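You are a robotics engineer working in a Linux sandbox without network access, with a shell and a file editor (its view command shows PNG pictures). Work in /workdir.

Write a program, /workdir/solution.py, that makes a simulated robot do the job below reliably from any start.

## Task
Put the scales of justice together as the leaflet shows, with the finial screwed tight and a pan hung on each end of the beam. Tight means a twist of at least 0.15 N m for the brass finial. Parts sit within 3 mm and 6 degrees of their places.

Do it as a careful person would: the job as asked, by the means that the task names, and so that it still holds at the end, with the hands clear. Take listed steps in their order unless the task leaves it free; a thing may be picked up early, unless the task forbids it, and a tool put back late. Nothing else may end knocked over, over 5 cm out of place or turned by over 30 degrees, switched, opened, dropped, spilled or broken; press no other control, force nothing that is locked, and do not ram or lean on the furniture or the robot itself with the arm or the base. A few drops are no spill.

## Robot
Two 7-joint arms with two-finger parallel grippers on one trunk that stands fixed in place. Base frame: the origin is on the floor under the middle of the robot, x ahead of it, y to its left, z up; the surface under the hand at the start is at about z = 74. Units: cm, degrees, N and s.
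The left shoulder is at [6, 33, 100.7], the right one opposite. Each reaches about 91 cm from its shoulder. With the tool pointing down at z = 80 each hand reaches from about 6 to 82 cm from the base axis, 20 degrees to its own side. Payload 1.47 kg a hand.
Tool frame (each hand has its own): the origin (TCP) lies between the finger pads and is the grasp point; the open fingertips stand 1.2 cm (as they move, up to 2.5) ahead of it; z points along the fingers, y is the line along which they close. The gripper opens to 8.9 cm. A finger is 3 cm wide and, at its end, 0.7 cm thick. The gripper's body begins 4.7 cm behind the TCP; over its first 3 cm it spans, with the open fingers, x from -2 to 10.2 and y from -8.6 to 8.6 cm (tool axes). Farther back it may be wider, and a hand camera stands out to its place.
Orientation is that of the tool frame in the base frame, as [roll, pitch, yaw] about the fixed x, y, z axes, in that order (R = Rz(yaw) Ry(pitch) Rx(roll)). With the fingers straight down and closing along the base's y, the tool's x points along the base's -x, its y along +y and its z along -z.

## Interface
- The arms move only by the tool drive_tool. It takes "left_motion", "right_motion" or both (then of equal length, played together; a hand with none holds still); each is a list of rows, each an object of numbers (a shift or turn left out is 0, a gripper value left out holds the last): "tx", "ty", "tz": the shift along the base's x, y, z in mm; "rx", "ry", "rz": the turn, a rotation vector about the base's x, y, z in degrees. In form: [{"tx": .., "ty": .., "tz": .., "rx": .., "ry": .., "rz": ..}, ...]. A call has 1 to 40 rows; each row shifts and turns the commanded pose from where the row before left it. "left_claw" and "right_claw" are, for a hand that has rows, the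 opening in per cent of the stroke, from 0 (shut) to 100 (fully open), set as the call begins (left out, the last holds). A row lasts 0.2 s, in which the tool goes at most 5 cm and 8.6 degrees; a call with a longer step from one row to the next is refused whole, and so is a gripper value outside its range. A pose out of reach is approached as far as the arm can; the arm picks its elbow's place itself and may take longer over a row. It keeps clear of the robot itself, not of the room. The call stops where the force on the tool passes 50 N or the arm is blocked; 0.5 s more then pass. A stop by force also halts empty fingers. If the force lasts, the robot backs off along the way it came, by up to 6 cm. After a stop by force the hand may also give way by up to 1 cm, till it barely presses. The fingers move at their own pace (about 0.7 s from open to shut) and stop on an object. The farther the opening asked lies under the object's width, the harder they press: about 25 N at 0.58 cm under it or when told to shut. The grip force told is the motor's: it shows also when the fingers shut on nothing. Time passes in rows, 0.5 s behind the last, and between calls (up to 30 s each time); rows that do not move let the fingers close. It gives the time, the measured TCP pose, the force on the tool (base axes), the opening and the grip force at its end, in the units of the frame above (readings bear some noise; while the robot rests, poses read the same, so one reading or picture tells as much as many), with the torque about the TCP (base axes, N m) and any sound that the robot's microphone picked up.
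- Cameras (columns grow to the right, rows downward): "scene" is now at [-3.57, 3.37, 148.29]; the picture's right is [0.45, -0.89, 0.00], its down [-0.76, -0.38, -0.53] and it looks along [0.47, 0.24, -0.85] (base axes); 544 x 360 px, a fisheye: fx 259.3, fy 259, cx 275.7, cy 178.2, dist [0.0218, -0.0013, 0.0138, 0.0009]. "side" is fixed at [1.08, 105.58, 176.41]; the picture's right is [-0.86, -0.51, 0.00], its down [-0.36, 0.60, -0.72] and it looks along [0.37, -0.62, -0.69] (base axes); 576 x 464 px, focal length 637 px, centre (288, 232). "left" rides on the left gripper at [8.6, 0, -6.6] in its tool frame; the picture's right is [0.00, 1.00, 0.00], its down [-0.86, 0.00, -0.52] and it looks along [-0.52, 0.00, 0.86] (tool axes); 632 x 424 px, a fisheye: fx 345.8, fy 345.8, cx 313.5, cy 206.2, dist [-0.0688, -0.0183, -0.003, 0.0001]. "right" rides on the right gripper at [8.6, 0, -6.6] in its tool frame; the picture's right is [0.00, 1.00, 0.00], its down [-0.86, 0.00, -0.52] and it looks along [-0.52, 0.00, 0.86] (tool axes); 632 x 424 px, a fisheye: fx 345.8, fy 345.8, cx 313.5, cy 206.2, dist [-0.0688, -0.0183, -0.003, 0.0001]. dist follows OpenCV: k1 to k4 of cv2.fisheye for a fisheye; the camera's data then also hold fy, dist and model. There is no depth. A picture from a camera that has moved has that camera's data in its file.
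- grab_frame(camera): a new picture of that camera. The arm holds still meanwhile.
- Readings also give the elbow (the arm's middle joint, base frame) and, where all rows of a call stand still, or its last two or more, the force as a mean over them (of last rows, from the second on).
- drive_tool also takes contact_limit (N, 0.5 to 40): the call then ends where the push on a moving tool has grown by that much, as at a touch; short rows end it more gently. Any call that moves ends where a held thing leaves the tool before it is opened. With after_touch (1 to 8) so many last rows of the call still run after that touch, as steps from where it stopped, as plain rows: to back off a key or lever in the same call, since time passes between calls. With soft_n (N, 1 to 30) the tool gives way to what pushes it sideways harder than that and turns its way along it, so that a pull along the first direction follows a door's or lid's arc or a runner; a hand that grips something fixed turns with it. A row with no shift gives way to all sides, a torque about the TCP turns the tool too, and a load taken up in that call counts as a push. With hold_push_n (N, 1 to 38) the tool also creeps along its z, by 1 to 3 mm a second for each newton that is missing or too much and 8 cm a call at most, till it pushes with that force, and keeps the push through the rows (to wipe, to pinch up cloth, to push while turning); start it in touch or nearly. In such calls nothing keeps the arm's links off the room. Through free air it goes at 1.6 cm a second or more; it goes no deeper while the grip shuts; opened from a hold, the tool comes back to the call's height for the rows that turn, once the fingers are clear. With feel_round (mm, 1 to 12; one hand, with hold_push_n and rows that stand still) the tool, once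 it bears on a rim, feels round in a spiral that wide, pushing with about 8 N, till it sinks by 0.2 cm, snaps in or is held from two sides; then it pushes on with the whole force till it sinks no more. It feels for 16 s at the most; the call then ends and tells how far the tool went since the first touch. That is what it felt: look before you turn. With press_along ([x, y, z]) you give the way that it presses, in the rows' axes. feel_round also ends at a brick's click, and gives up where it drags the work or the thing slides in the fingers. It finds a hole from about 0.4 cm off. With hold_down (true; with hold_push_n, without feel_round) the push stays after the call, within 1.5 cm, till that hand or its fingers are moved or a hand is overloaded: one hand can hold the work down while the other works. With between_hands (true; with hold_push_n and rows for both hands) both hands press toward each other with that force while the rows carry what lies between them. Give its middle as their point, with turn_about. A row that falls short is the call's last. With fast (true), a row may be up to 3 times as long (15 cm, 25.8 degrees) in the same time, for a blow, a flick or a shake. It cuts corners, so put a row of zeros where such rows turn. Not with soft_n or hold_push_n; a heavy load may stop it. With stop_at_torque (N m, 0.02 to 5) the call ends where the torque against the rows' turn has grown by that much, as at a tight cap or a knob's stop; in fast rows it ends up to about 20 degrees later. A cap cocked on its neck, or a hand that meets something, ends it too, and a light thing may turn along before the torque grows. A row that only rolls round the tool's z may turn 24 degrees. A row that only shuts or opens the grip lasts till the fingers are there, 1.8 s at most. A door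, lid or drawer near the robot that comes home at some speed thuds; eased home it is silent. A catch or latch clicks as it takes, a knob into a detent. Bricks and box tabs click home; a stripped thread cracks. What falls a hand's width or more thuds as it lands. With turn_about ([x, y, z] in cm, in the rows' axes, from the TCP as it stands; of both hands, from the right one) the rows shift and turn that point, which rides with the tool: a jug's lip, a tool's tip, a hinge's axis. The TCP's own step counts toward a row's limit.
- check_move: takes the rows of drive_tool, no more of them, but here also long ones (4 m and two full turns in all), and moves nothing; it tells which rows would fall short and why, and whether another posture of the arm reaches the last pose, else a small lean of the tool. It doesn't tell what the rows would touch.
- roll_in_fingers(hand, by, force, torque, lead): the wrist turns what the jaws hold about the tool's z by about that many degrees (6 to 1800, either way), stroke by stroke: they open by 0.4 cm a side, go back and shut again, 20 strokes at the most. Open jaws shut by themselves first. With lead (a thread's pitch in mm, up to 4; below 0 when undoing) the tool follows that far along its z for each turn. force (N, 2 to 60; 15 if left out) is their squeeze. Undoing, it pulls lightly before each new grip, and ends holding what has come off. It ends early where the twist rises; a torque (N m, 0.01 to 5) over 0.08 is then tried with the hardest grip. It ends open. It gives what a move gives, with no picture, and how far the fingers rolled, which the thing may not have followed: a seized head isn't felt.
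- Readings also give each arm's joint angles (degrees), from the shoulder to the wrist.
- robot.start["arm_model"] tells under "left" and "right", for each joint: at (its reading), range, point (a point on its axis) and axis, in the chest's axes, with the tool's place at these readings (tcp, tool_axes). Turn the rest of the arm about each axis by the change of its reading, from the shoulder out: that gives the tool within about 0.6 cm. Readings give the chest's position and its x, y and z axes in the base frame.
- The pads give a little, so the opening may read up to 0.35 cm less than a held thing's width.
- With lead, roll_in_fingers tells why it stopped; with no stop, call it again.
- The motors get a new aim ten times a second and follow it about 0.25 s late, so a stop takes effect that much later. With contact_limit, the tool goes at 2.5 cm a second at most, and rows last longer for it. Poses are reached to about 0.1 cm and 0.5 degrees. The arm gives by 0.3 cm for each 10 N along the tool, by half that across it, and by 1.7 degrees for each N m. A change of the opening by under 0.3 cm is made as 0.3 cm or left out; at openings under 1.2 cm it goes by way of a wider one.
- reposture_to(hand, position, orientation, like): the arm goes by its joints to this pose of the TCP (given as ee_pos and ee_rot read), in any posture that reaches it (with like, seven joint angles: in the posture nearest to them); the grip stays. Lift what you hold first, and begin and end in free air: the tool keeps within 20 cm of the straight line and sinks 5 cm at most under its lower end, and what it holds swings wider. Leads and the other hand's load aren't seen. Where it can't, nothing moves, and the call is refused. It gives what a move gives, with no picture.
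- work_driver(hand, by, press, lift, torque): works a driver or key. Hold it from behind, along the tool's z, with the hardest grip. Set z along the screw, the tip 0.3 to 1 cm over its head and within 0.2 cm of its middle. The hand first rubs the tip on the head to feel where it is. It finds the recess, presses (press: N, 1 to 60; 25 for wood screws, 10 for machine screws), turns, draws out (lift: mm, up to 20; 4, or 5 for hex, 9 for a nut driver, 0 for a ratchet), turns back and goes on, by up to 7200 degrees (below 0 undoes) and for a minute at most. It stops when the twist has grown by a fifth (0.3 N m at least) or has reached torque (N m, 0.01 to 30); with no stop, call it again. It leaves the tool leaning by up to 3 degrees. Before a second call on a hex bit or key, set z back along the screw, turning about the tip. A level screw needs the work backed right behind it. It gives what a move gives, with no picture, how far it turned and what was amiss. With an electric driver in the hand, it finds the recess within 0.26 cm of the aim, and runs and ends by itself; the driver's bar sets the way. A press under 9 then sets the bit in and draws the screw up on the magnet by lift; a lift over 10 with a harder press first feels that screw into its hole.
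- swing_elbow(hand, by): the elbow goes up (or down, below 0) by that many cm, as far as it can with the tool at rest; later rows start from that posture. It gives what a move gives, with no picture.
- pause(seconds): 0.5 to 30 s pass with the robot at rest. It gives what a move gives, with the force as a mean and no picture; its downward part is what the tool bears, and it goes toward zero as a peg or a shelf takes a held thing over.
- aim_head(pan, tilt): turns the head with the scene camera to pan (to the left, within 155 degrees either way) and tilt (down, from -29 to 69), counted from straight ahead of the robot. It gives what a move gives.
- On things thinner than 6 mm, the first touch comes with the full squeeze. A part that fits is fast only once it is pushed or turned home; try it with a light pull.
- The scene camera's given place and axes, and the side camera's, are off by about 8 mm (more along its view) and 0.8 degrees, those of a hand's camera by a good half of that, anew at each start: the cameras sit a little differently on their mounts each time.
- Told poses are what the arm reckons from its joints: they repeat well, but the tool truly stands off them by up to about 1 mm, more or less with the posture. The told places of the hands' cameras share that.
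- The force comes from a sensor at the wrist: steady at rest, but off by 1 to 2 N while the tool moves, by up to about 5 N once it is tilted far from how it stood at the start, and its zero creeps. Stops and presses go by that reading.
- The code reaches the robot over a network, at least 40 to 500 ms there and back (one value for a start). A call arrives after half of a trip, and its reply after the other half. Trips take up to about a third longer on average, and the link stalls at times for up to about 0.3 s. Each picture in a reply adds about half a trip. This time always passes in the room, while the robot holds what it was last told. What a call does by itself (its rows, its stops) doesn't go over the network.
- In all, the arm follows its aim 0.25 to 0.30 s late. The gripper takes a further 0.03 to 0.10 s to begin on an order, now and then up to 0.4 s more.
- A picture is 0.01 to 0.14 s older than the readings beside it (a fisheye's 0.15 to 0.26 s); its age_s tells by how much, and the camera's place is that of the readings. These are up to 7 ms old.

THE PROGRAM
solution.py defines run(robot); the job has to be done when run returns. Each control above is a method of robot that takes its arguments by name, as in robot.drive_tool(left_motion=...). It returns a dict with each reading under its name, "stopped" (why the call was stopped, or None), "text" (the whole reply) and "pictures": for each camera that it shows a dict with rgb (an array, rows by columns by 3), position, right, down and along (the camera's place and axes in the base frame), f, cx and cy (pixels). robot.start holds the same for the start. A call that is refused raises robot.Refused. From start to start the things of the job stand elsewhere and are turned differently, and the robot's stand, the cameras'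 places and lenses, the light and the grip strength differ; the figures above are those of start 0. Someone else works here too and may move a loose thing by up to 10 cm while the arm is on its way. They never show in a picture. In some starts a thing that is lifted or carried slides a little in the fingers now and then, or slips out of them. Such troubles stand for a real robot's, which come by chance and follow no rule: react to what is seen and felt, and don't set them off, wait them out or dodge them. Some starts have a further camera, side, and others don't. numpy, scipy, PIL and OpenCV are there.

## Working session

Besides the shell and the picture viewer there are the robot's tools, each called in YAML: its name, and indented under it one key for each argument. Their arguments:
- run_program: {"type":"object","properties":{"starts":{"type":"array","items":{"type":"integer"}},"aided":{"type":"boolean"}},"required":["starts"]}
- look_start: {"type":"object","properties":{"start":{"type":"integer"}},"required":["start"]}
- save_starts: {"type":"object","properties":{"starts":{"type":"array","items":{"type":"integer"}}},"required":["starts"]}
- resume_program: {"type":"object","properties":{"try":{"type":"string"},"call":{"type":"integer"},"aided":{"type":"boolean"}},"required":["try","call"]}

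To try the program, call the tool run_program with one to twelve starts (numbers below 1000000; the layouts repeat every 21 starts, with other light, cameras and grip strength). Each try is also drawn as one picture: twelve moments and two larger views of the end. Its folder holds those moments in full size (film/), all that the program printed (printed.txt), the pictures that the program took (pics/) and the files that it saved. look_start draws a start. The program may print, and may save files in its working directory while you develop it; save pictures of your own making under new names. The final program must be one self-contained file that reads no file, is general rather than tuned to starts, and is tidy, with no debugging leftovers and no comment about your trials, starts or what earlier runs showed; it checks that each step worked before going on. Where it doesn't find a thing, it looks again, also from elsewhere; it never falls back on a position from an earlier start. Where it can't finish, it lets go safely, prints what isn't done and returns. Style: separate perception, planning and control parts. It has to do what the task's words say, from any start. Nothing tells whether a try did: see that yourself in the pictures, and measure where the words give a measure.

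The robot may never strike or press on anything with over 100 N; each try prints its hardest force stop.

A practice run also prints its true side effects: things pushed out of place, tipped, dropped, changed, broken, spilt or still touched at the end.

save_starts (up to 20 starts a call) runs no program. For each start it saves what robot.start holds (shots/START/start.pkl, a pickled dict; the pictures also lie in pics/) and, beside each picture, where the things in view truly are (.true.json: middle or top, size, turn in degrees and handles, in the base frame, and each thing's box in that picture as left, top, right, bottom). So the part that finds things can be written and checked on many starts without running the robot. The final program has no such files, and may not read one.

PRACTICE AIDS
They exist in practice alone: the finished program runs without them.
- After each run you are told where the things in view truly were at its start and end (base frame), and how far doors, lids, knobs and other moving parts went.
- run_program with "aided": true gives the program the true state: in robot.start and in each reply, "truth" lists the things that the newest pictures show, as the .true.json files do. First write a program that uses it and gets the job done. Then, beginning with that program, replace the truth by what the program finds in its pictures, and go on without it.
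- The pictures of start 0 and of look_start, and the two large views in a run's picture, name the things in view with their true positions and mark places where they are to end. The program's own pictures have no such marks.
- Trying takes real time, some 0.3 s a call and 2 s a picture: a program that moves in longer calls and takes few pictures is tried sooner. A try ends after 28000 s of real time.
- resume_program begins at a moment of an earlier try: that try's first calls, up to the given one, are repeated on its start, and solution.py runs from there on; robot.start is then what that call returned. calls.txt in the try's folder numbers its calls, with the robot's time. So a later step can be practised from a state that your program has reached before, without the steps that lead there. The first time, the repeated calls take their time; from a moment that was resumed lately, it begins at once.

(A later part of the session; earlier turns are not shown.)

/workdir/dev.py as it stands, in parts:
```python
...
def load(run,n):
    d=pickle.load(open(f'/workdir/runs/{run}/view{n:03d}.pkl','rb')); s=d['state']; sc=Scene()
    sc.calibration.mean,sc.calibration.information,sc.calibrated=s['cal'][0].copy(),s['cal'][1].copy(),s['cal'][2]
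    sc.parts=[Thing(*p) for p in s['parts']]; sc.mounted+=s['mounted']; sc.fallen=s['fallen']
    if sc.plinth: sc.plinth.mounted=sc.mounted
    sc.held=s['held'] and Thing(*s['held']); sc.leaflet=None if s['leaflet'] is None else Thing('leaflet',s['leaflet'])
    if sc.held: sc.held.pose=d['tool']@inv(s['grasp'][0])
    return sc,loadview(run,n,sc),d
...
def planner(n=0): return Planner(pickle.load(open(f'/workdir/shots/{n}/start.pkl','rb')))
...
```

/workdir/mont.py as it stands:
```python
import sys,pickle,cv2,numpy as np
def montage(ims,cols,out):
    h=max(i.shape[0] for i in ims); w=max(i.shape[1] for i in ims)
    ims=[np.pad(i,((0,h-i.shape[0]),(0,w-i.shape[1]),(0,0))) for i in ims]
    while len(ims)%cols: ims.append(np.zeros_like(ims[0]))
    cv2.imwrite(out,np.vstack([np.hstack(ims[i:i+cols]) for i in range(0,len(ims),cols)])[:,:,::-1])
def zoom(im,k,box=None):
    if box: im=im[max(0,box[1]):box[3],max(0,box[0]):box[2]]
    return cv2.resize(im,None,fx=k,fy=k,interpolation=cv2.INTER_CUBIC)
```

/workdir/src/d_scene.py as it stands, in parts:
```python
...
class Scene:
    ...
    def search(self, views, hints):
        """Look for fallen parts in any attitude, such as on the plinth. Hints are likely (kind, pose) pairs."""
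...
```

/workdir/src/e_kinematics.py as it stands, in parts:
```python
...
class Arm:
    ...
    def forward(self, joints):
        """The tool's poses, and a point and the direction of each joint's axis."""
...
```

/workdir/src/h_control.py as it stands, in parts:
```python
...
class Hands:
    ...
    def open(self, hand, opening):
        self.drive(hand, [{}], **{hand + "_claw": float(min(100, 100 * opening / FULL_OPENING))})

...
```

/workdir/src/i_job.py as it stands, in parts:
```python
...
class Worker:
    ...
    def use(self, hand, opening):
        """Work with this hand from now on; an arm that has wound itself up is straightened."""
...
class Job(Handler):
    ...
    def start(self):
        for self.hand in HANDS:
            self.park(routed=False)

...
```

```bash
cd /workdir && cat > t.py <<'E'
import pickle,glob
for f in sorted(glob.glob('runs/024_start39/view*.pkl')):
    d=pickle.load(open(f,'rb'))
    if d['call']<600: continue
    tr=d['truth'] or []
    print(f[-7:-4],d['call'],d['hand'],d['tool'][:3,3].round(0),[(t['name'].split()[-1][:4],[round(c,1) for c in t['centre']],round(t['tilt'])) for t in tr if t['name'].split()[-1] in('plinth','pan')])
E
python3 t.py | head -70
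```

```text
130 601 left [ 42.  16. 104.] [('plin', [65.6, 4.8, 82.2], 0), ('pan', [71.9, 19.9, 76.2], 106), ('pan', [62.1, 12.5, 85.8], 0)]
131 604 left [ 63.  19. 100.] [('plin', [65.6, 4.8, 82.2], 0), ('pan', [71.9, 19.9, 76.2], 106), ('pan', [62.1, 12.5, 85.8], 0)]
132 607 left [ 53.  10. 100.] [('plin', [65.6, 4.8, 82.2], 0), ('pan', [71.9, 19.9, 76.2], 106), ('pan', [62.1, 12.5, 85.8], 0)]
133 610 left [ 55.  -4. 100.] [('plin', [65.6, 4.8, 82.2], 0), ('pan', [71.9, 19.9, 76.2], 106), ('pan', [62.1, 12.5, 85.8], 0)]
134 616 left [71. 24. 86.] [('plin', [65.6, 4.8, 82.2], 0), ('pan', [71.9, 19.9, 76.2], 106), ('pan', [62.1, 12.5, 85.8], 0)]
135 625 left [74. 24. 86.] [('plin', [65.6, 4.8, 82.2], 0), ('pan', [74.8, 20.0, 76.2], 106), ('pan', [62.1, 12.5, 85.8], 0)]
136 629 left [ 64.   5. 100.] [('plin', [65.6, 4.8, 82.2], 0), ('pan', [74.8, 20.0, 76.2], 106), ('pan', [62.1, 12.5, 85.8], 0)]
137 638 left [ 61.   5. 100.] [('plin', [63.5, 4.5, 82.2], 0), ('pan', [74.8, 20.0, 76.2], 106), ('pan', [58.4, 11.2, 85.8], 0)]
138 642 left [ 58.  40. 103.] [('plin', [63.5, 4.5, 82.2], 0), ('pan', [74.8, 20.0, 76.2], 106), ('pan', [58.4, 11.2, 85.8], 0)]
139 645 left [ 58.  24. 103.] [('plin', [63.5, 4.5, 82.2], 0), ('pan', [74.8, 20.0, 76.2], 106), ('pan', [58.4, 11.2, 85.8], 0)]
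140 648 left [ 58.  32. 103.] [('plin', [63.5, 4.5, 82.2], 0), ('pan', [74.8, 20.0, 76.2], 106), ('pan', [58.4, 11.2, 85.8], 0)]
141 653 right [ 58.  -8. 103.] [('plin', [63.5, 4.5, 82.2], 0), ('pan', [74.8, 20.0, 76.2], 106), ('pan', [58.4, 11.2, 85.8], 0)]
142 656 right [ 58.  -6. 103.] [('plin', [63.5, 4.5, 82.2], 0), ('pan', [74.8, 20.0, 76.2], 106), ('pan', [58.4, 11.2, 85.8], 0)]
143 659 right [ 58.  -6. 103.] [('plin', [63.5, 4.5, 82.2], 0), ('pan', [74.8, 20.0, 76.2], 106), ('pan', [58.4, 11.2, 85.8], 0)]
144 665 left [ 63.   5. 100.] [('plin', [63.5, 4.5, 82.2], 0), ('pan', [74.8, 20.0, 76.2], 106), ('pan', [58.4, 11.2, 85.8], 0)]
145 674 left [ 60.   5. 100.] [('plin', [60.8, 4.3, 82.2], 0), ('pan', [74.8, 20.0, 76.2], 106), ('pan', [53.8, 8.9, 85.8], 0)]
146 678 left [ 58.  40. 103.] [('plin', [60.8, 4.3, 82.2], 0), ('pan', [74.8, 20.0, 76.2], 106), ('pan', [53.8, 8.9, 85.8], 0)]
147 681 left [ 58.  24. 103.] [('plin', [60.8, 4.3, 82.2], 0), ('pan', [74.8, 20.0, 76.2], 106), ('pan', [53.8, 8.9, 85.8], 0)]
148 684 left [ 58.  32. 103.] [('plin', [60.8, 4.3, 82.2], 0), ('pan', [74.8, 20.0, 76.2], 106), ('pan', [53.8, 8.9, 85.8], 0)]
149 689 right [ 58.  -8. 103.] [('plin', [60.8, 4.3, 82.2], 0), ('pan', [74.8, 20.0, 76.2], 106), ('pan', [53.8, 8.9, 85.8], 0)]
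150 692 right [ 58.  -6. 103.] [('plin', [60.8, 4.3, 82.2], 0), ('pan', [74.8, 20.0, 76.2], 106), ('pan', [53.8, 8.9, 85.8], 0)]
151 695 right [ 58.  -6. 103.] [('plin', [60.8, 4.3, 82.2], 0), ('pan', [74.8, 20.0, 76.2], 106), ('pan', [53.8, 8.9, 85.8], 0)]
152 701 left [72. 15. 85.] [('plin', [60.8, 4.3, 82.2], 0), ('pan', [74.8, 20.0, 76.2], 106), ('pan', [53.8, 8.9, 85.8], 0)]
153 709 left [ 41. -13.  84.] [('plin', [60.8, 4.3, 82.2], 0), ('pan', [42.1, -12.0, 81.0], 2), ('pan', [53.8, 8.9, 85.8], 0)]
154 715 left [ 37. -15.  81.] [('plin', [60.8, 4.3, 82.2], 0), ('pan', [42.1, -12.0, 78.3], 0), ('pan', [53.8, 8.9, 85.8], 0)]
155 721 right [ 40. -12.  92.] [('plin', [68.7, 16.1, 77.0], 103), ('pan', [42.1, -12.0, 78.3], 0), ('pan', [64.5, 24.8, 76.2], 107)]
156 729 right [ 58.  -8. 103.] [('plin', [68.7, 16.1, 77.0], 103), ('pan', [52.1, -3.1, 78.3], 0), ('pan', [64.5, 24.8, 76.2], 107)]
157 732 right [ 58.  -6. 103.] [('plin', [68.7, 16.1, 77.0], 103), ('pan', [52.1, -3.1, 78.3], 0), ('pan', [64.5, 24.8, 76.2], 107)]
158 735 right [ 58.  -6. 103.] [('plin', [68.7, 16.1, 77.0], 103), ('pan', [52.1, -3.1, 78.3], 0), ('pan', [64.5, 24.8, 76.2], 107)]
159 741 left [ 58.  40. 103.] [('plin', [68.7, 16.1, 77.0], 103), ('pan', [52.1, -3.1, 78.3], 0), ('pan', [64.5, 24.8, 76.2], 107)]
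160 744 left [ 58.  24. 103.] [('plin', [68.7, 16.1, 77.0], 103), ('pan', [52.1, -3.1, 78.3], 0), ('pan', [64.5, 24.8, 76.2], 107)]
161 747 left [ 58.  32. 103.] [('plin', [68.7, 16.1, 77.0], 103), ('pan', [52.1, -3.1, 78.3], 0), ('pan', [64.5, 24.8, 76.2], 107)]
162 750 left [ 44.  48. 104.] [('plin', [68.7, 16.1, 77.0], 103), ('pan', [52.1, -3.1, 78.3], 0), ('pan', [64.5, 24.8, 76.2], 107)]
163 753 left [ 64.  50. 103.] [('plin', [68.7, 16.1, 77.0], 103), ('pan', [52.1, -3.1, 78.3], 0), ('pan', [64.5, 24.8, 76.2], 107)]
164 756 left [ 62.  16. 103.] [('plin', [68.7, 16.1, 77.0], 103), ('pan', [52.1, -3.1, 78.3], 0), ('pan', [64.5, 24.8, 76.2], 107)]
165 761 left [ 42.  16. 104.] [('plin', [68.7, 16.1, 77.0], 103), ('pan', [52.1, -3.1, 78.3], 0), ('pan', [64.5, 24.8, 76.2], 107)]
166 766 right [ 44. -26. 104.] [('plin', [68.7, 16.1, 77.0], 103), ('pan', [52.1, -3.1, 78.3], 0), ('pan', [64.5, 24.8, 76.2], 107)]
167 769 right [ 64. -28. 103.] [('plin', [68.7, 16.1, 77.0], 103), ('pan', [52.1, -3.1, 78.3], 0), ('pan', [64.5, 24.8, 76.2], 107)]
168 772 right [ 64.   2. 103.] [('plin', [68.7, 16.1, 77.0], 103), ('pan', [52.1, -3.1, 78.3], 0), ('pan', [64.5, 24.8, 76.2], 107)]
169 777 right [ 42.  -2. 104.] [('plin', [68.7, 16.1, 77.0], 103), ('pan', [52.1, -3.1, 78.3], 0), ('pan', [64.5, 24.8, 76.2], 107)]
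170 780 right [ 58.  -8. 103.] [('plin', [68.7, 16.1, 77.0], 103), ('pan', [52.1, -3.1, 78.3], 0), ('pan', [64.5, 24.8, 76.2], 107)]
171 783 right [ 58.  -6. 103.] [('plin', [68.7, 16.1, 77.0], 103), ('pan', [52.1, -3.1, 78.3], 0), ('pan', [64.5, 24.8, 76.2], 107)]
172 786 right [ 58.  -6. 103.] [('plin', [68.7, 16.1, 77.0], 103), ('pan', [52.1, -3.1, 78.3], 0), ('pan', [64.5, 24.8, 76.2], 107)]
173 791 left [ 58.  40. 103.] [('plin', [68.7, 16.1, 77.0], 103), ('pan', [52.1, -3.1, 78.3], 0), ('pan', [64.5, 24.8, 76.2], 107)]
174 794 left [ 58.  24. 103.] [('plin', [68.7, 16.1, 77.0], 103), ('pan', [52.1, -3.1, 78.3], 0), ('pan', [64.5, 24.8, 76.2], 107)]
175 797 left [ 58.  32. 103.] [('plin', [68.7, 16.1, 77.0], 103), ('pan', [52.1, -3.1, 78.3], 0), ('pan', [64.5, 24.8, 76.2], 107)]
176 800 left [ 44.  48. 104.] [('plin', [68.7, 16.1, 77.0], 103), ('pan', [52.1, -3.1, 78.3], 0), ('pan', [64.5, 24.8, 76.2], 107)]
177 803 left [ 64.  50. 103.] [('plin', [68.7, 16.1, 77.0], 103), ('pan', [52.1, -3.1, 78.3], 0), ('pan', [64.5, 24.8, 76.2], 107)]
178 806 left [ 62.  16. 103.] [('plin', [68.7, 16.1, 77.0], 103), ('pan', [52.1, -3.1, 78.3], 0), ('pan', [64.5, 24.8, 76.2], 107)]
179 811 left [ 42.  16. 104.] [('plin', [68.7, 16.1, 77.0], 103), ('pan', [52.1, -3.1, 78.3], 0), ('pan', [64.5, 24.8, 76.2], 107)]
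180 816 right [ 44. -26. 104.] [('plin', [68.7, 16.1, 77.0], 103), ('pan', [52.1, -3.1, 78.3], 0), ('pan', [64.5, 24.8, 76.2], 107)]
181 819 right [ 64. -28. 103.] [('plin', [68.7, 16.1, 77.0], 103), ('pan', [52.1, -3.1, 78.3], 0), ('pan', [64.5, 24.8, 76.2], 107)]
182 822 right [ 64.   2. 103.] [('plin', [68.7, 16.1, 77.0], 103), ('pan', [52.1, -3.1, 78.3], 0), ('pan', [64.5, 24.8, 76.2], 107)]
183 827 right [ 42.  -2. 104.] [('plin', [68.7, 16.1, 77.0], 103), ('pan', [52.1, -3.1, 78.3], 0), ('pan', [64.5, 24.8, 76.2], 107)]
184 830 right [ 58.  -8. 103.] [('plin', [68.7, 16.1, 77.0], 103), ('pan', [52.1, -3.1, 78.3], 0), ('pan', [64.5, 24.8, 76.2], 107)]
185 833 right [ 58.  -6. 103.] [('plin', [68.7, 16.1, 77.0], 103), ('pan', [52.1, -3.1, 78.3], 0), ('pan', [64.5, 24.8, 76.2], 107)]
186 836 right [ 58.  -6. 103.] [('plin', [68.7, 16.1, 77.0], 103), ('pan', [52.1, -3.1, 78.3], 0), ('pan', [64.5, 24.8, 76.2], 107)]
187 841 left [ 58.  40. 103.] [('plin', [68.7, 16.1, 77.0], 103), ('pan', [52.1, -3.1, 78.3], 0), ('pan', [64.5, 24.8, 76.2], 107)]
188 844 left [ 58.  24. 103.] [('plin', [68.7, 16.1, 77.0], 103), ('pan', [52.1, -3.1, 78.3], 0), ('pan', [64.5, 24.8, 76.2], 107)]
189 847 left [ 58.  32. 103.] [('plin', [68.7, 16.1, 77.0], 103), ('pan', [52.1, -3.1, 78.3], 0), ('pan', [64.5, 24.8, 76.2], 107)]
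190 850 left [ 44.  48. 104.] [('plin', [68.7, 16.1, 77.0], 103), ('pan', [52.1, -3.1, 78.3], 0), ('pan', [64.5, 24.8, 76.2], 107)]
191 853 left [ 64.  50. 103.] [('plin', [68.7, 16.1, 77.0], 103), ('pan', [52.1, -3.1, 78.3], 0), ('pan', [64.5, 24.8, 76.2], 107)]
192 856 left [ 62.  16. 103.] [('plin', [68.7, 16.1, 77.0], 103), ('pan', [52.1, -3.1, 78.3], 0), ('pan', [64.5, 24.8, 76.2], 107)]
193 861 left [ 42.  16. 104.] [('plin', [68.7, 16.1, 77.0], 103), ('pan', [52.1, -3.1, 78.3], 0), ('pan', [64.5, 24.8, 76.2], 107)]
194 866 right [ 44. -26. 104.] [('plin', [68.7, 16.1, 77.0], 103), ('pan', [52.1, -3.1, 78.3], 0), ('pan', [64.5, 24.8, 76.2], 107)]
195 869 right [ 64. -28. 103.] [('plin', [68.7, 16.1, 77.0], 103), ('pan', [52.1, -3.1, 78.3], 0), ('pan', [64.5, 24.8, 76.2], 107)]
196 872 right [ 64.   2. 103.] [('plin', [68.7, 16.1, 77.0], 103), ('pan', [52.1, -3.1, 78.3], 0), ('pan', [64.5, 24.8, 76.2], 107)]
197 877 right [ 42.  -2. 104.] [('plin', [68.7, 16.1, 77.0], 103), ('pan', [52.1, -3.1, 78.3], 0), ('pan', [64.5, 24.8, 76.2], 107)]
198 880 right [ 58.  -8. 103.] [('plin', [68.7, 16.1, 77.0], 103), ('pan', [52.1, -3.1, 78.3], 0), ('pan', [64.5, 24.8, 76.2], 107)]
199 883 right [ 58.  -6. 103.] [('plin', [68.7, 16.1, 77.0], 103), ('pan', [52.1, -3.1, 78.3], 0), ('pan', [64.5, 24.8, 76.2], 107)]
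```

```bash
cd /workdir && ls runs/024_start39 | head -20; grep -n "716\|715 " runs/024_start39/calls.txt | cut -c1-600 | head; for r in 024_start35 024_start39; do grep -n -B4 "short (None)" runs/$r/out.txt | cut -c1-260 | head -70; done
```

```text
calls.txt
film
film.png
out.txt
pics
printed.txt
solution.py
view001.pkl
view002.pkl
view003.pkl
view004.pkl
view005.pkl
view006.pkl
view007.pkl
view008.pkl
view009.pkl
view010.pkl
view011.pkl
view012.pkl
view013.pkl
280:280 716.0 s roll_in_fingers
715:715 1880.8 s grab_frame
716:716 1886.8 s drive_tool
145-   #103 t=246 repos {'hand': 'right', 'position': [44.0, -52.0, 108.0]} -> p[43.96, -52.01, 108.04] r[180.0, -0.1, -0.2] F[0.0, -0.2, -0.2] T-0.01 w8.85 J[-26, -11, 0, 110, 0, 81, -26] 
146-   #104 t=247 drive {'left_motion': 1, 'left_claw': 43.3} -> p[43.99, 52.0, 108.01] r[-180.0, -0.2, 0.0] F[0.0, 0.0, 0.2] T0.0 w3.85 J[-27, -11, 0, 110, 0, 81, -27] 
147-  route (0.1s) to [ 23.72 -21.48  84.05]: 73
148-   #105 t=253 drive {'left_motion': 31} -> p[27.36, -19.58, 96.44] r[-179.1, 29.2, -152.5] F[-0.3, 0.3, 0.3] T-0.01 w3.85 J[45, 31, 45, 86, -48, 88, -55] 
149:the left hand stayed 13.1 cm and 7 degrees short (None)
--
152-   #106 t=259 drive {'left_motion': 27} -> p[27.41, -19.55, 96.68] r[-179.1, 29.2, -152.4] F[0.1, 0.4, 0.1] T0.0 w3.85 J[45, 31, 46, 86, -48, 88, -55] 
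153-   #107 t=261 repos {'hand': 'left', 'position': [44.0, 52.0, 108.0]} -> p[43.94, 52.02, 108.02] r[179.7, 0.0, 0.2] F[0.2, 0.3, 0.3] T0.01 w3.85 J[-22, -10, -4, 109, 0, 81, -26] 
154-  route (0.1s) to [ 20.66 -22.63  80.78]: 76
155-   #108 t=267 drive {'left_motion': 33} -> p[34.06, -14.74, 97.19] r[-155.1, -47.1, 7.2] F[0.2, 0.3, 0.7] T0.03 w3.85 J[56, 37, 33, 79, -59, 105, 111] 
156:the left hand stayed 22.6 cm and 21 degrees short (None)
157-  choose (5.6s) finial cost 12.0 left w2.45 tool [ 27.46 -20.07  77.12] tilt 30 -> table [ 46.   -12.    73.99] yaw 0.0 lean 0.0
158-  route (0.1s) to [ 23.72 -21.48  84.05]: 53
159-   #109 t=274 drive {'left_motion': 29} -> p[33.6, -15.01, 96.9] r[-149.0, -43.1, -2.1] F[0.1, 0.2, 0.9] T0.03 w3.85 J[39, 53, 69, 78, -81, 122, 109] 
160:the left hand stayed 17.5 cm and 166 degrees short (None)
--
163-   #110 t=286 drive {'left_motion': 24} -> p[43.96, 52.02, 108.04] r[179.8, 0.2, 0.1] F[0.6, 0.3, -0.1] T0.0 w3.85 J[-96, 68, 125, 103, -58, 116, 22] 
164-   #111 t=289 repos {'hand': 'left', 'position': [44.0, 52.0, 108.0]} -> p[43.98, 52.01, 108.0] r[-179.8, 0.1, 0.0] F[-0.1, 0.3, 0.2] T0.01 w3.85 J[-27, -10, 1, 110, 0, 81, -26] 
165-  route (0.2s) to [ 20.66 -22.63  80.78]: 76
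166-   #112 t=295 drive {'left_motion': 33} -> p[33.88, -14.78, 97.04] r[-155.3, -46.9, 7.1] F[-0.1, 0.5, 0.6] T-0.01 w3.85 J[56, 37, 33, 80, -59, 104, 111] 
167:the left hand stayed 22.4 cm and 21 degrees short (None)
155-  choose (2.4s) column cost 4.6 left w3.20 tool [45.88 -7.96 85.44] tilt 12 -> seat [68.47  5.45 77.  ] yaw 171.1 lean 0.0
156-   #108 t=270 drive {'left_motion': 1, 'left_claw': 51.7} -> p[39.76, -14.3, 82.65] r[179.2, -74.5, 45.7] F[-0.4, -0.6, -0.4] T-0.02 w4.55 J[76, 65, 1, 62, -58, 105, 135] 
157-  route (0.1s) to [44.22 -7.96 93.27]: 29
158-   #109 t=272 drive {'left_motion': 18} -> p[39.78, -14.29, 87.72] r[179.1, -74.5, 45.8] F[-0.4, 0.0, -0.4] T-0.09 w4.55 J[77, 59, 0, 64, -59, 106, 132] 
159:the left hand stayed 9.5 cm and 76 degrees short (None)
160-  choose (0.0s) None
161-  choose (2.8s) column cost 4.6 left w3.20 tool [45.91 -7.88 85.44] tilt 12 -> seat [68.47  5.45 77.  ] yaw 171.1 lean 0.0
162-  route (0.1s) to [44.46 -7.04 93.27]: 35
163-   #110 t=274 drive {'left_motion': 20} -> p[39.77, -14.29, 87.68] r[179.2, -74.5, 45.7] F[-0.4, -0.4, -0.4] T-0.06 w4.55 J[77, 59, 0, 64, -59, 106, 132] 
164:the left hand stayed 10.3 cm and 95 degrees short (None)
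165-  choose (0.0s) None
166-  choose (1.3s) column cost 4.6 left w3.20 tool [45.91 -8.03 85.44] tilt 12 -> seat [68.47  5.45 77.  ] yaw 171.1 lean 0.0
167-  route (0.0s) to [44.46 -8.87 93.27]: 20
168-   #111 t=277 drive {'left_motion': 15} -> p[39.77, -14.29, 87.68] r[179.2, -74.5, 45.7] F[-0.3, -0.3, -0.4] T-0.05 w4.55 J[77, 59, 0, 64, -59, 106, 132] 
169:the left hand stayed 9.1 cm and 64 degrees short (None)
170-  choose (0.0s) None
171-  choose (1.2s) column cost 4.7 left w3.20 tool [45.96 -7.82 85.44] tilt 12 -> seat [68.47  5.45 77.  ] yaw 171.1 lean 0.0
172-  route (0.1s) to [45.13 -6.38 93.27]: 44
173-   #112 t=279 drive {'left_motion': 24} -> p[39.77, -14.29, 87.68] r[179.2, -74.5, 45.7] F[-0.2, -0.1, -0.3] T-0.06 w4.55 J[77, 59, 0, 64, -59, 106, 132] 
174:the left hand stayed 11.1 cm and 117 degrees short (None)
175-  choose (0.0s) None
176-  choose (1.3s) column cost 4.8 left w3.20 tool [45.96 -8.09 85.44] tilt 12 -> seat [68.47  5.45 77.  ] yaw 171.1 lean 0.0
177-  route (0.0s) to [45.13 -9.53 93.27]: 21
178-   #113 t=282 drive {'left_motion': 15} -> p[39.77, -14.29, 87.68] r[179.2, -74.5, 45.7] F[-0.4, -0.3, -0.2] T-0.06 w4.55 J[77, 59, 0, 64, -59, 106, 132] 
179:the left hand stayed 9.1 cm and 64 degrees short (None)
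180-  choose (0.0s) None
181-  choose (1.3s) column cost 4.8 left w3.20 tool [46.04 -7.8  85.44] tilt 12 -> seat [68.47  5.45 77.  ] yaw 171.1 lean 0.0
182-  route (0.1s) to [46.04 -6.13 93.27]: 53
183-   #114 t=284 drive {'left_motion': 29} -> p[39.77, -14.29, 87.68] r[179.2, -74.5, 45.7] F[-0.6, -0.2, -0.5] T-0.09 w4.55 J[77, 59, 0, 64, -59, 106, 132] 
184:the left hand stayed 11.7 cm and 142 degrees short (None)
185-  choose (0.0s) None
186-  choose (1.9s) column cost 4.9 left w3.20 tool [46.12 -7.82 85.44] tilt 12 -> seat [68.47  5.45 77.  ] yaw 171.1 lean 0.0
187-  route (0.1s) to [46.95 -6.38 93.27]: 61
188-   #115 t=287 drive {'left_motion': 33} -> p[39.77, -14.29, 87.68] r[179.2, -74.5, 45.7] F[-0.3, -0.2, -0.4] T-0.07 w4.55 J[77, 59, 0, 64, -59, 106, 132] 
189:the left hand stayed 12.1 cm and 167 degrees short (None)
190-  choose (0.0s) None
191-  choose (1.3s) column cost 5.0 left w3.20 tool [46.18 -7.88 85.44] tilt 12 -> seat [68.47  5.45 77.  ] yaw 171.1 lean 0.0
192-  route (0.1s) to [47.62 -7.04 93.27]: 68
193-   #116 t=290 drive {'left_motion': 37} -> p[39.77, -14.29, 87.68] r[179.2, -74.5, 45.7] F[-0.3, -0.3, -0.7] T-0.06 w4.55 J[77, 59, 0, 64, -59, 106, 132] 
194:the left hand stayed 12.1 cm and 167 degrees short (None)
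195-  choose (0.0s) None
196-  choose (1.4s) column cost 5.4 left w3.20 tool [46.04 -8.11 85.44] tilt 12 -> seat [68.47  5.45 77.  ] yaw 171.1 lean 0.0
197-  route (0.0s) to [46.04 -9.78 93.27]: 22
198-   #117 t=292 drive {'left_motion': 16} -> p[39.77, -14.29, 87.68] r[179.2, -74.5, 45.7] F[-0.4, -0.1, -0.3] T-0.09 w4.55 J[77, 59, 0, 64, -59, 106, 132] 
199:the left hand stayed 9.5 cm and 76 degrees short (None)
200-  choose (0.0s) None
201-  choose (1.2s) column cost 5.6 left w3.20 tool [46.2  -7.96 85.44] tilt 12 -> seat [68.47  5.45 77.  ] yaw 171.1 lean 0.0
202-  route (0.1s) to [47.86 -7.96 93.27]: 75
203-   #118 t=295 drive {'left_motion': 40} -> p[39.77, -14.3, 87.68] r[179.2, -74.5, 45.7] F[-0.5, -0.3, -0.5] T-0.07 w4.55 J[77, 59, 0, 64, -59, 106, 132] 
204:the left hand stayed 11.7 cm and 142 degrees short (None)
```

```bash
cd /workdir && python3 - <<'E'
import pickle,numpy as np
s=pickle.load(open('shots/0/start.pkl','rb'))
for h in('left','right'):
    m=s['arm_model'][h]
    for k,v in m.items(): print(h,k,np.round(v,2).tolist())
print(s['text'][:3000])
E
cat mock.py
```

```text
left at [-59.07, -23.08, 45.35, 122.22, 16.85, 75.0, 159.4]
left range [[-175.0, 175.0], [-116.0, 118.0], [-175.0, 175.0], [-3.0, 181.0], [-175.0, 175.0], [-95.0, 178.0], [-175.0, 175.0]]
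left point [[6.0, 33.0, 0.0], [6.0, 33.0, 0.0], [0.1, 23.15, 26.95], [5.04, 24.14, 28.4], [38.61, 34.33, 26.75], [38.61, 34.33, 26.75], [45.74, 36.99, 17.06]]
left axis [[0.0, 0.0, -1.0], [-0.86, 0.51, 0.0], [0.2, 0.34, -0.92], [-0.27, 0.92, 0.28], [-0.9, -0.34, 0.26], [-0.35, 0.94, -0.0], [-0.0, 0.0, 1.0]]
"""Offline kinematic mock: perfect perception, random drops and moves."""
import os; os.environ['OMP_NUM_THREADS']='1'; os.environ['OPENBLAS_NUM_THREADS']='1'
exec(open('/workdir/dev.py').read())
import traceback
def layout(n):
    st=pickle.load(open(f'/workdir/shots/{n}/start.pkl','rb'))
    if os.path.exists(f'/workdir/layouts.pkl'): return st,pickle.load(open('/workdir/layouts.pkl','rb'))[n]
    raise SystemExit('no layouts')
class MHands(Hands):
    def __init__(s,job,start):
        s.job=job; s.readings=start; s.T={h:Hands.tool(s,h) for h in HANDS}; s.J={h:Hands.joints(s,h) for h in HANDS}; s.W={h:8.9 for h in HANDS}; s.next=0; s.time=0
    def tool(s,h): return s.T[h].copy()
    def joints(s,h): return s.J[h].copy()
    def opening(s,h): return s.W[h]
    def follow(s,h,path,step=3.5,**o):
        job=s.job; arm=job.planner.arms[h]
        pts=np.vstack([line(a,b) for a,b in zip([s.T[h]]+list(path),path)])
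        drop=None
        if job.scene.held and len(path)>6 and job.drops>0 and job.rng.random()<job.pdrop: drop=job.rng.integers(2,len(pts))
        near=job.space().hand_gap(pts,s.W[h]).min()
        if near<-0.05: job.note('  HAND HITS %.2f %s'%(near,traceback.extract_stack()[-3].name+'/'+traceback.extract_stack()[-2].name))
        for i,T in enumerate(pts):
            J=arm.follow(T[None],s.J[h])
            if J is None: J=arm.follow(np.array([T,T,T]),s.J[h]) 
            if J is None: job.note('  SHORT',traceback.extract_stack()[-3].name,traceback.extract_stack()[-2].name,T[:3,3].round(1),s.J[h].round(),arm.stretch(T).round(1)); return 'short'
            s.J[h]=J[-1]; s.T[h]=T.copy()
            if i==drop:
                job.drops-=1; s.W[h]=0; job.fall(job.scene.held,T@inv(job.grasp.tool)); return 'left'
    def reposture(s,h,g,j): s.T[h]=g.copy(); s.J[h]=j.copy()
    def open(s,h,o): s.W[h]=min(o,8.9) if o>0 else s.next
    def feel(s,h,w): pass
    def screw(s,*a): return True
    def bears_twist(s,*a): return True
class MScene(Scene):
    def survey(s,views):
        s.parts+=s.hidden; s.hidden=[]
        for p in s.parts: p.mounted=s.mounted if p.kind=='plinth' else []
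    def update(s,v): pass
    def locate(s,t,v,rise=0): return t in s.parts
    def locate_plinth(s,v): return True
    def locate_held(s,v): pass
    def deviation(s,i,v): return np.eye(4)
class MJob(Job):
    def __init__(s,n,seed=0,drops=0,moves=0,verbose=False):
        st,parts=layout(n)
        class R: start=st
        Job.__init__(s,R); s.hands=MHands(s,st); s.scene=MScene(); s.rng=np.random.default_rng(seed*100+n)
        s.scene.hidden=[Thing(k,T.copy()) for k,T in parts if k!='leaflet']; s.scene.leaflet=Thing('leaflet',dict(parts)['leaflet'])
        s.drops,s.moves,s.pdrop,s.notes,s.verbose=drops,moves,0.3,[],verbose; s.picks=0
    def note(s,*a):
        s.notes.append(' '.join(map(str,a)))
        if s.verbose: _print(*a,flush=True)
    def view(s): return None
    def valid(s,t):
        c=t.cloud
        return Space([p for p in s.scene.parts+s.scene.hidden+[s.scene.leaflet] if p is not t],74).distance(c).min()>0.3 and 25<t.middle[0] and -50<t.middle[1]<70
    def fall(s,thing,T):
        t=Thing(thing.kind,T); at=t.middle
        if t.kind=='plinth': t.mounted=s.scene.mounted
        while True:
            att=RESTS[t.kind][s.rng.integers(len(RESTS[t.kind]))][0]
            t.pose=shift(*(at[:2]+s.rng.normal(0,4,2)),74)@turn(Z,s.rng.uniform(0,360))@resting(t.kind,att)
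            if s.valid(t): break
        s.scene.hidden.append(t); s.note('  FALLS',t.kind,t.middle.round(1),'lean %.0f'%lean(t.pose))
    def pick(s,thing,move):
        s.hands.next=move.grasp.width; s.picks+=1
        if s.moves and s.rng.random()<0.3:
            s.moves-=1; T=thing.pose
            while True:
                a=s.rng.uniform(0,7); thing.pose=shift(9*np.cos(a),9*np.sin(a))@T
                if s.valid(thing): break
            s.note('  MOVED',thing.kind,thing.middle.round(1))
        if s.verbose: _print('  pick',thing.kind,move.hand,'cost %.1f tilt %.0f w %.1f'%(move.cost,180-lean(move.tool),move.grasp.width),move.tool[:3,3].round(1),'->','seat' if move.site.rest is None else 'table',move.site.pose[:3,3].round(1),'lean %.0f'%lean(move.site.pose))
        Job.pick(s,thing,move)
    def lower(s,goal,beyond=0.7):
        s.hands.straight(s.hand,goal); return 0.0
    def drop_off(s):
        h=s.scene.held; Job.drop_off(s); s.fall(h,s.tool)
_print=print
def trial(n,**k):
    global print
    job=MJob(n,**k); t=time.time()
    print=lambda *a: None if str(a[0]).startswith(('the column sits','the beam sits','the pan sits','the finial sits','the finial is home')) else job.note(*a)
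    try: job.work()
    except Exception: job.note(traceback.format_exc())
    print=_print
    from itertools import groupby
    _print(n,k,'%.0fs'%(time.time()-t),'picks',job.picks,'|',' | '.join(m.strip()+('' if c==1 else ' x%d'%c) for m,c in [(m,len(list(g))) for m,g in groupby(job.notes)])[:1500],flush=True)
    return job
if __name__=='__main__':
    a=sys.argv
    for n in eval(a[1]): trial(n,**eval('dict(%s)'%(a[2] if len(a)>2 else '')))Traceback (most recent call last):
  File "<stdin>", line 5, in <module>
    return _wrapfunc(a, 'round', decimals=decimals, out=out)
    return _wrapit(obj, method, *args, **kwds)
    result = getattr(arr, method)(*args, **kwds)
numpy._core._exceptions._UFuncOutputCastingError: Cannot cast ufunc 'multiply' output from dtype('float64') to dtype('bool') with casting rule 'same_kind'
```

```bash
cd /workdir && cat > t.py <<'E'
exec(open('dev.py').read())
import re
P=planner(0)
def pts(h,J):
    T,p,a=P.arms[h].forward(np.array([J],float)); return T[0],p[0]
for h,J in [('left',[45,31,45,86,-48,88,-55]),('left',[56,37,33,79,-59,105,111]),('left',[39,53,69,78,-81,122,109]),('left',[77,59,0,64,-59,106,132]),('left',[76,65,1,62,-58,105,135]),('left',[66,72,27,69,-93,122,141]),('left',[42,99,80,78,-166,153,113]),('right',[-26,-10,0,110,0,81,-27])]:
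    T,p=pts(h,J); print(h,J,'tcp',T[:3,3].round(0),'z',T[:3,2].round(2),'\n   ',p.round(0).tolist())
# all readings
rows=[]
for f in sorted(glob.glob('runs/02[0-4]*/out.txt')):
    for l in open(f):
        m=re.search(r'#(\d+) t=\d+ (\w+) (\{.*?\}) -> .*J(\[.*?\])',l)
        if m:
            h='left' if 'left' in m[3] else 'right'
            T,p=pts(h,eval(m[4])); rows.append((f[5:16],int(m[1]),h,p,T))
print(len(rows))
import matplotlib; matplotlib.use('Agg'); import matplotlib.pyplot as plt
fig,ax=plt.subplots(1,2,figsize=(16,9))
for h,c in(('left','b'),('right','g')):
    W=np.array([r[3][4] for r in rows if r[2]==h]); E=np.array([r[3][3] for r in rows if r[2]==h])
    ax[0].scatter(W[:,1],W[:,0],c=c,s=4); ax[0].scatter(E[:,1],E[:,0],c=c,s=4,marker='x',alpha=.3)
    ax[1].scatter(W[:,0],W[:,2],c=c,s=4)
plt.savefig('v/w.png')
E
python3 t.py
```

```text
left [45, 31, 45, 86, -48, 88, -55] tcp [ 28. -19.  97.] z [ 0.44  0.22 -0.87] 
    [[6.0, 33.0, 101.0], [6.0, 33.0, 101.0], [17.0, 22.0, 126.0], [16.0, 17.0, 124.0], [18.0, -17.0, 120.0], [18.0, -17.0, 120.0], [21.0, -23.0, 110.0]]
left [56, 37, 33, 79, -59, 105, 111] tcp [ 34. -15.  97.] z [ 0.61  0.49 -0.62] 
    [[6.0, 33.0, 101.0], [6.0, 33.0, 101.0], [16.0, 18.0, 124.0], [15.0, 14.0, 121.0], [18.0, -21.0, 117.0], [18.0, -21.0, 117.0], [25.0, -22.0, 107.0]]
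left [39, 53, 69, 78, -81, 122, 109] tcp [ 33. -15.  97.] z [ 0.61  0.48 -0.63] 
    [[6.0, 33.0, 101.0], [6.0, 33.0, 101.0], [24.0, 18.0, 118.0], [22.0, 14.0, 117.0], [18.0, -21.0, 117.0], [18.0, -21.0, 117.0], [24.0, -23.0, 106.0]]
left [77, 59, 0, 64, -59, 106, 132] tcp [ 40. -15.  88.] z [ 0.69  0.67 -0.27] 
    [[6.0, 33.0, 101.0], [6.0, 33.0, 101.0], [12.0, 9.0, 116.0], [12.0, 6.0, 111.0], [20.0, -26.0, 99.0], [20.0, -26.0, 99.0], [29.0, -25.0, 92.0]]
left [76, 65, 1, 62, -58, 105, 135] tcp [ 40. -14.  82.] z [ 0.67  0.69 -0.27] 
    [[6.0, 33.0, 101.0], [6.0, 33.0, 101.0], [12.0, 7.0, 113.0], [13.0, 5.0, 108.0], [20.0, -26.0, 94.0], [20.0, -26.0, 94.0], [29.0, -24.0, 86.0]]
left [66, 72, 27, 69, -93, 122, 141] tcp [ 38. -15.  81.] z [0.83 0.55 0.02] 
    [[6.0, 33.0, 101.0], [6.0, 33.0, 101.0], [17.0, 8.0, 110.0], [16.0, 5.0, 105.0], [14.0, -24.0, 87.0], [14.0, -24.0, 87.0], [25.0, -23.0, 81.0]]
left [42, 99, 80, 78, -166, 153, 113] tcp [ 38. -15.  85.] z [0.83 0.55 0.02] 
    [[6.0, 33.0, 101.0], [6.0, 33.0, 101.0], [28.0, 14.0, 96.0], [24.0, 10.0, 95.0], [13.0, -23.0, 87.0], [13.0, -23.0, 87.0], [25.0, -23.0, 85.0]]
right [-26, -10, 0, 110, 0, 81, -27] tcp [ 44. -52. 107.] z [-0.02  0.01 -1.  ] 
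    [[6.0, -33.0, 101.0], [6.0, -33.0, 101.0], [1.0, -31.0, 130.0], [6.0, -33.0, 130.0], [38.0, -48.0, 132.0], [38.0, -48.0, 132.0], [44.0, -52.0, 122.0]]
4964Traceback (most recent call last):
  File "/workdir/t.py", line 17, in <module>
    import matplotlib; matplotlib.use('Agg'); import matplotlib.pyplot as plt
    ^^^^^^^^^^^^^^^^^
ModuleNotFoundError: No module named 'matplotlib'
```

View /workdir/start0/pics/000_side.png

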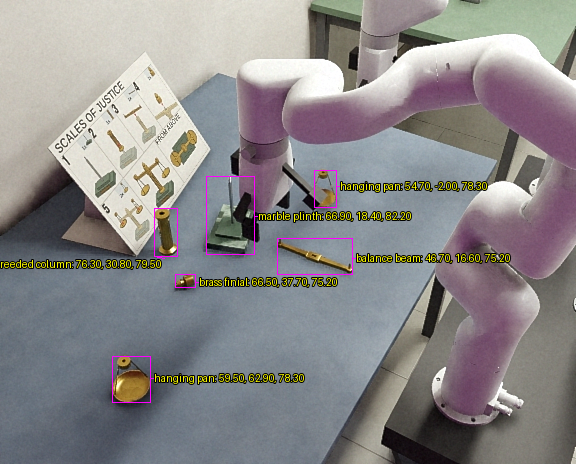

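```bash
cd /workdir && cat > t.py <<'E'
exec(open('dev.py').read())
import re
P=planner(0)
def pts(h,J):
    T,p,a=P.arms[h].forward(np.array([J],float)); return T[0],p[0]
rows=[]
for f in sorted(glob.glob('runs/02[0-4]*/out.txt')):
    L=open(f).read().split('\n')
    for i,l in enumerate(L):
        m=re.search(r'#(\d+) t=\d+ (\w+) (\{.*?\}) -> .*J(\[.*?\])',l)
        if m:
            h='left' if 'left' in m[3] else 'right'
            T,p=pts(h,eval(m[4])); o=P.arms['left' if h=='right' else 'right'].shoulder; s=P.arms[h].shoulder
            rows.append((np.linalg.norm((p[[3,4,6]]-o)[:,:2],axis=1).min(),np.linalg.norm((p[4]-s)[:2]),f[5:16],int(m[1]),h,p[4].round(0),T[:3,3].round(0),'short' in L[i+1]))
for r in sorted(rows,key=lambda r:r[0])[:90]: print('%.1f'%r[0],*r[2:])
print()
for r in sorted(rows,key=lambda r:r[1])[:15]: print('%.1f'%r[1],*r[2:])
print([ (round(r[0]),*r[2:]) for r in rows if r[-1] and r[0]>22])
E
python3 t.py
```

```text
12.0 024_start39 713 left [ 14. -24.  87.] [ 38. -15.  81.] False
12.6 024_start39 716 left [ 13. -23.  87.] [ 38. -15.  85.] False
14.4 024_start39 707 left [ 17. -24.  89.] [ 40. -13.  84.] False
15.0 024_start39 711 left [ 17. -23.  87.] [ 40. -13.  81.] False
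15.0 024_start39 712 left [ 17. -23.  87.] [ 40. -13.  81.] False
15.2 024_start39 710 left [ 17. -23.  89.] [ 40. -13.  83.] False
15.3 024_start39 109 left [ 20. -26.  99.] [ 40. -15.  88.] True
15.3 024_start39 110 left [ 20. -26.  99.] [ 40. -15.  88.] True
15.3 024_start39 111 left [ 20. -26.  99.] [ 40. -15.  88.] True
15.3 024_start39 112 left [ 20. -26.  99.] [ 40. -15.  88.] True
15.3 024_start39 113 left [ 20. -26.  99.] [ 40. -15.  88.] True
15.3 024_start39 114 left [ 20. -26.  99.] [ 40. -15.  88.] True
15.3 024_start39 115 left [ 20. -26.  99.] [ 40. -15.  88.] True
15.3 024_start39 116 left [ 20. -26.  99.] [ 40. -15.  88.] True
15.3 024_start39 117 left [ 20. -26.  99.] [ 40. -15.  88.] True
15.3 024_start39 118 left [ 20. -26.  99.] [ 40. -15.  88.] True
15.3 024_start39 119 left [ 20. -26.  99.] [ 40. -15.  88.] False
15.7 024_start39 105 left [ 20. -26.  94.] [ 40. -14.  82.] False
15.7 024_start39 108 left [ 20. -26.  94.] [ 40. -14.  82.] False
16.7 024_start35 109 left [ 18. -21. 117.] [ 33. -15.  97.] True
16.8 024_start35 112 left [ 18. -21. 116.] [ 34. -15.  97.] True
16.9 024_start35 108 left [ 18. -21. 117.] [ 34. -15.  97.] True
17.8 024_start35 106 left [ 17. -18. 121.] [ 27. -20.  97.] False
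18.6 024_start35 105 left [ 18. -17. 120.] [ 28. -19.  97.] True
18.9 024_start40 168 right [ 24.  21. 118.] [25. 29. 94.] False
19.4 022_start36 180 right [ 22.  21. 103.] [36. 14. 83.] False
22.5 024_start40 174 right [ 27.  19. 118.] [27. 26. 94.] False
22.5 024_start40 171 right [ 27.  19. 119.] [28. 27. 95.] False
22.9 022_start36 174 right [24. 19. 97.] [40.  9. 79.] False
23.0 024_start39 102 left [ 26. -21.  95.] [45. -9. 82.] False
23.0 024_start39 99 left [ 26. -21.  95.] [45. -9. 83.] False
23.0 024_start39 103 left [ 26. -21.  93.] [45. -9. 81.] False
23.0 024_start39 104 left [ 26. -21.  93.] [45. -9. 81.] False
24.6 024_start40 184 right [ 28.  17. 124.] [29. 25. 99.] False
24.6 024_start40 178 right [ 28.  17. 118.] [29. 25. 94.] False
24.6 024_start40 181 right [ 28.  17. 118.] [29. 25. 94.] False
24.6 024_start40 175 right [ 28.  17. 118.] [29. 25. 94.] False
25.0 024_start40 182 right [ 28.  17. 116.] [30. 25. 92.] False
25.0 024_start40 183 right [ 28.  17. 116.] [30. 25. 92.] False
25.7 024_start31 132 left [ 26. -17. 103.] [ 40. -10.  83.] False
26.2 022_start36 178 right [27. 17. 98.] [41. 10. 77.] False
26.2 022_start36 179 right [27. 17. 98.] [41. 10. 77.] False
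26.2 022_start36 177 right [27. 17. 98.] [41.  9. 78.] False
27.0 023_start21 116 left [ 28. -17. 107.] [ 38. -19.  83.] False
27.2 023_start30 70 right [ 28.  14. 106.] [36. 24. 84.] False
27.2 023_start30 67 right [ 28.  14. 108.] [36. 23. 85.] False
27.3 023_start21 113 left [ 28. -17. 107.] [ 38. -18.  84.] False
28.6 024_start31 126 left [ 28. -15.  96.] [44. -5. 78.] False
29.6 023_start30 71 right [ 31.  15. 100.] [39. 24. 77.] False
29.6 023_start30 72 right [ 31.  15. 100.] [39. 24. 77.] False
31.2 023_start21 117 left [ 32. -15. 101.] [ 42. -16.  77.] False
31.2 023_start21 118 left [ 32. -15. 101.] [ 42. -16.  77.] False
32.3 024_start40 120 right [ 33.  13. 120.] [36. 20. 95.] False
32.3 024_start40 123 right [ 33.  13. 120.] [36. 20. 95.] False
32.5 024_start40 124 right [ 34.  13. 117.] [36. 20. 92.] False
32.5 024_start40 127 right [ 33.  13. 117.] [36. 20. 92.] False
32.5 024_start40 128 right [ 33.  13. 117.] [36. 20. 92.] False
32.5 024_start40 129 right [ 33.  13. 117.] [36. 20. 92.] False
32.5 024_start40 130 right [ 33.  13. 117.] [36. 20. 92.] False
32.7 024_start31 130 left [ 31. -12.  97.] [45. -5. 77.] False
32.7 024_start31 131 left [ 31. -12.  97.] [45. -5. 77.] False
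32.9 024_start31 129 left [ 31. -12.  99.] [45. -5. 78.] False
33.0 024_start40 131 right [ 33.  12. 125.] [ 36.  20. 100.] False
33.1 024_start40 125 right [ 32.  13. 117.] [36. 20. 93.] False
33.1 022_start36 168 right [ 27.   6. 107.] [38.  8. 84.] False
33.5 024_start40 126 right [ 33.  13. 117.] [37. 20. 93.] False
34.0 022_start36 171 right [ 28.   6. 106.] [39.  8. 83.] False
35.4 023_start36 122 left [ 33.  -8. 116.] [ 40. -16.  92.] False
35.6 023_start36 119 left [ 33.  -8. 117.] [ 40. -16.  93.] False
35.9 023_start36 225 left [ 36. -11. 110.] [ 38. -18.  85.] False
36.0 024_start39 245 left [ 32.  -5. 107.] [ 39. -12.  84.] False
36.1 024_start39 196 left [ 32.  -5. 107.] [ 39. -12.  84.] False
36.1 023_start36 237 left [ 37. -14. 106.] [38. -3. 83.] False
36.1 023_start36 240 left [ 37. -14. 106.] [38. -3. 83.] False
36.2 024_start39 242 left [ 32.  -4. 109.] [ 39. -12.  86.] False
36.2 024_start39 193 left [ 32.  -5. 108.] [ 39. -12.  84.] False
36.7 023_start36 228 left [ 36. -10. 109.] [ 39. -17.  84.] False
36.7 023_start36 229 left [ 37. -10. 102.] [ 39. -17.  78.] False
36.7 023_start36 230 left [ 37. -10. 102.] [ 39. -17.  78.] False
36.9 023_start30 264 left [ 31.  -6. 121.] [ 46.  -3. 100.] False
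37.1 023_start36 124 left [ 35.  -8. 109.] [ 42. -15.  85.] False
37.3 022_start36 172 right [ 32.   4. 101.] [42.  7. 77.] False
37.3 022_start36 173 right [ 32.   4. 101.] [42.  7. 77.] False
37.3 023_start36 123 left [ 36.  -8. 110.] [ 42. -16.  86.] False
37.5 024_start39 199 left [ 33.  -5. 114.] [ 41. -12.  91.] False
37.5 024_start39 200 left [ 33.  -5. 114.] [ 41. -12.  91.] False
37.6 024_start35 252 left [ 27.  -2. 120.] [ 43.   3. 100.] False
37.6 024_start39 246 left [ 35.  -4. 101.] [ 41. -12.  77.] False
37.6 024_start39 247 left [ 35.  -4. 101.] [ 41. -12.  77.] False
37.7 024_start40 87 right [ 27. -18.  88.] [ 49. -11.  77.] False

6.0 024_start40 193 left [  5.  27. 118.] [ 23.  25. 100.] False
15.2 024_start45 182 left [ 21.  36. 120.] [ 38.  37. 101.] False
16.6 021_start23 179 right [ 22. -28. 118.] [ 36. -16. 100.] False
17.0 024_start44 215 right [ 22. -28. 118.] [ 37. -16. 100.] False
17.1 021_start23 200 right [ 22. -28. 118.] [ 37. -16. 100.] False
19.6 024_start35 289 left [ 22.  22. 117.] [ 40.  17. 100.] False
20.4 024_start35 249 left [ 22.  20. 118.] [ 40.  16. 100.] False
20.9 024_start40 190 left [ 24.  43. 123.] [ 34.  34. 100.] False
21.8 024_start35 177 right [ 25. -22.  87.] [ 49. -16.  81.] False
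21.8 024_start43 181 left [ 28.  31. 119.] [ 46.  30. 100.] False
22.1 024_start37 182 right [ 27. -28. 118.] [ 43. -17. 100.] False
22.2 023_start22 229 left [ 28.  31. 119.] [ 46.  30. 100.] False
22.3 024_start40 83 right [ 23. -18.  97.] [ 42. -12.  81.] False
22.7 023_start22 271 left [ 28.  30. 119.] [ 46.  29. 100.] False
23.3 024_start35 131 right [ 25. -20.  88.] [ 50. -16.  81.] False
[]
```

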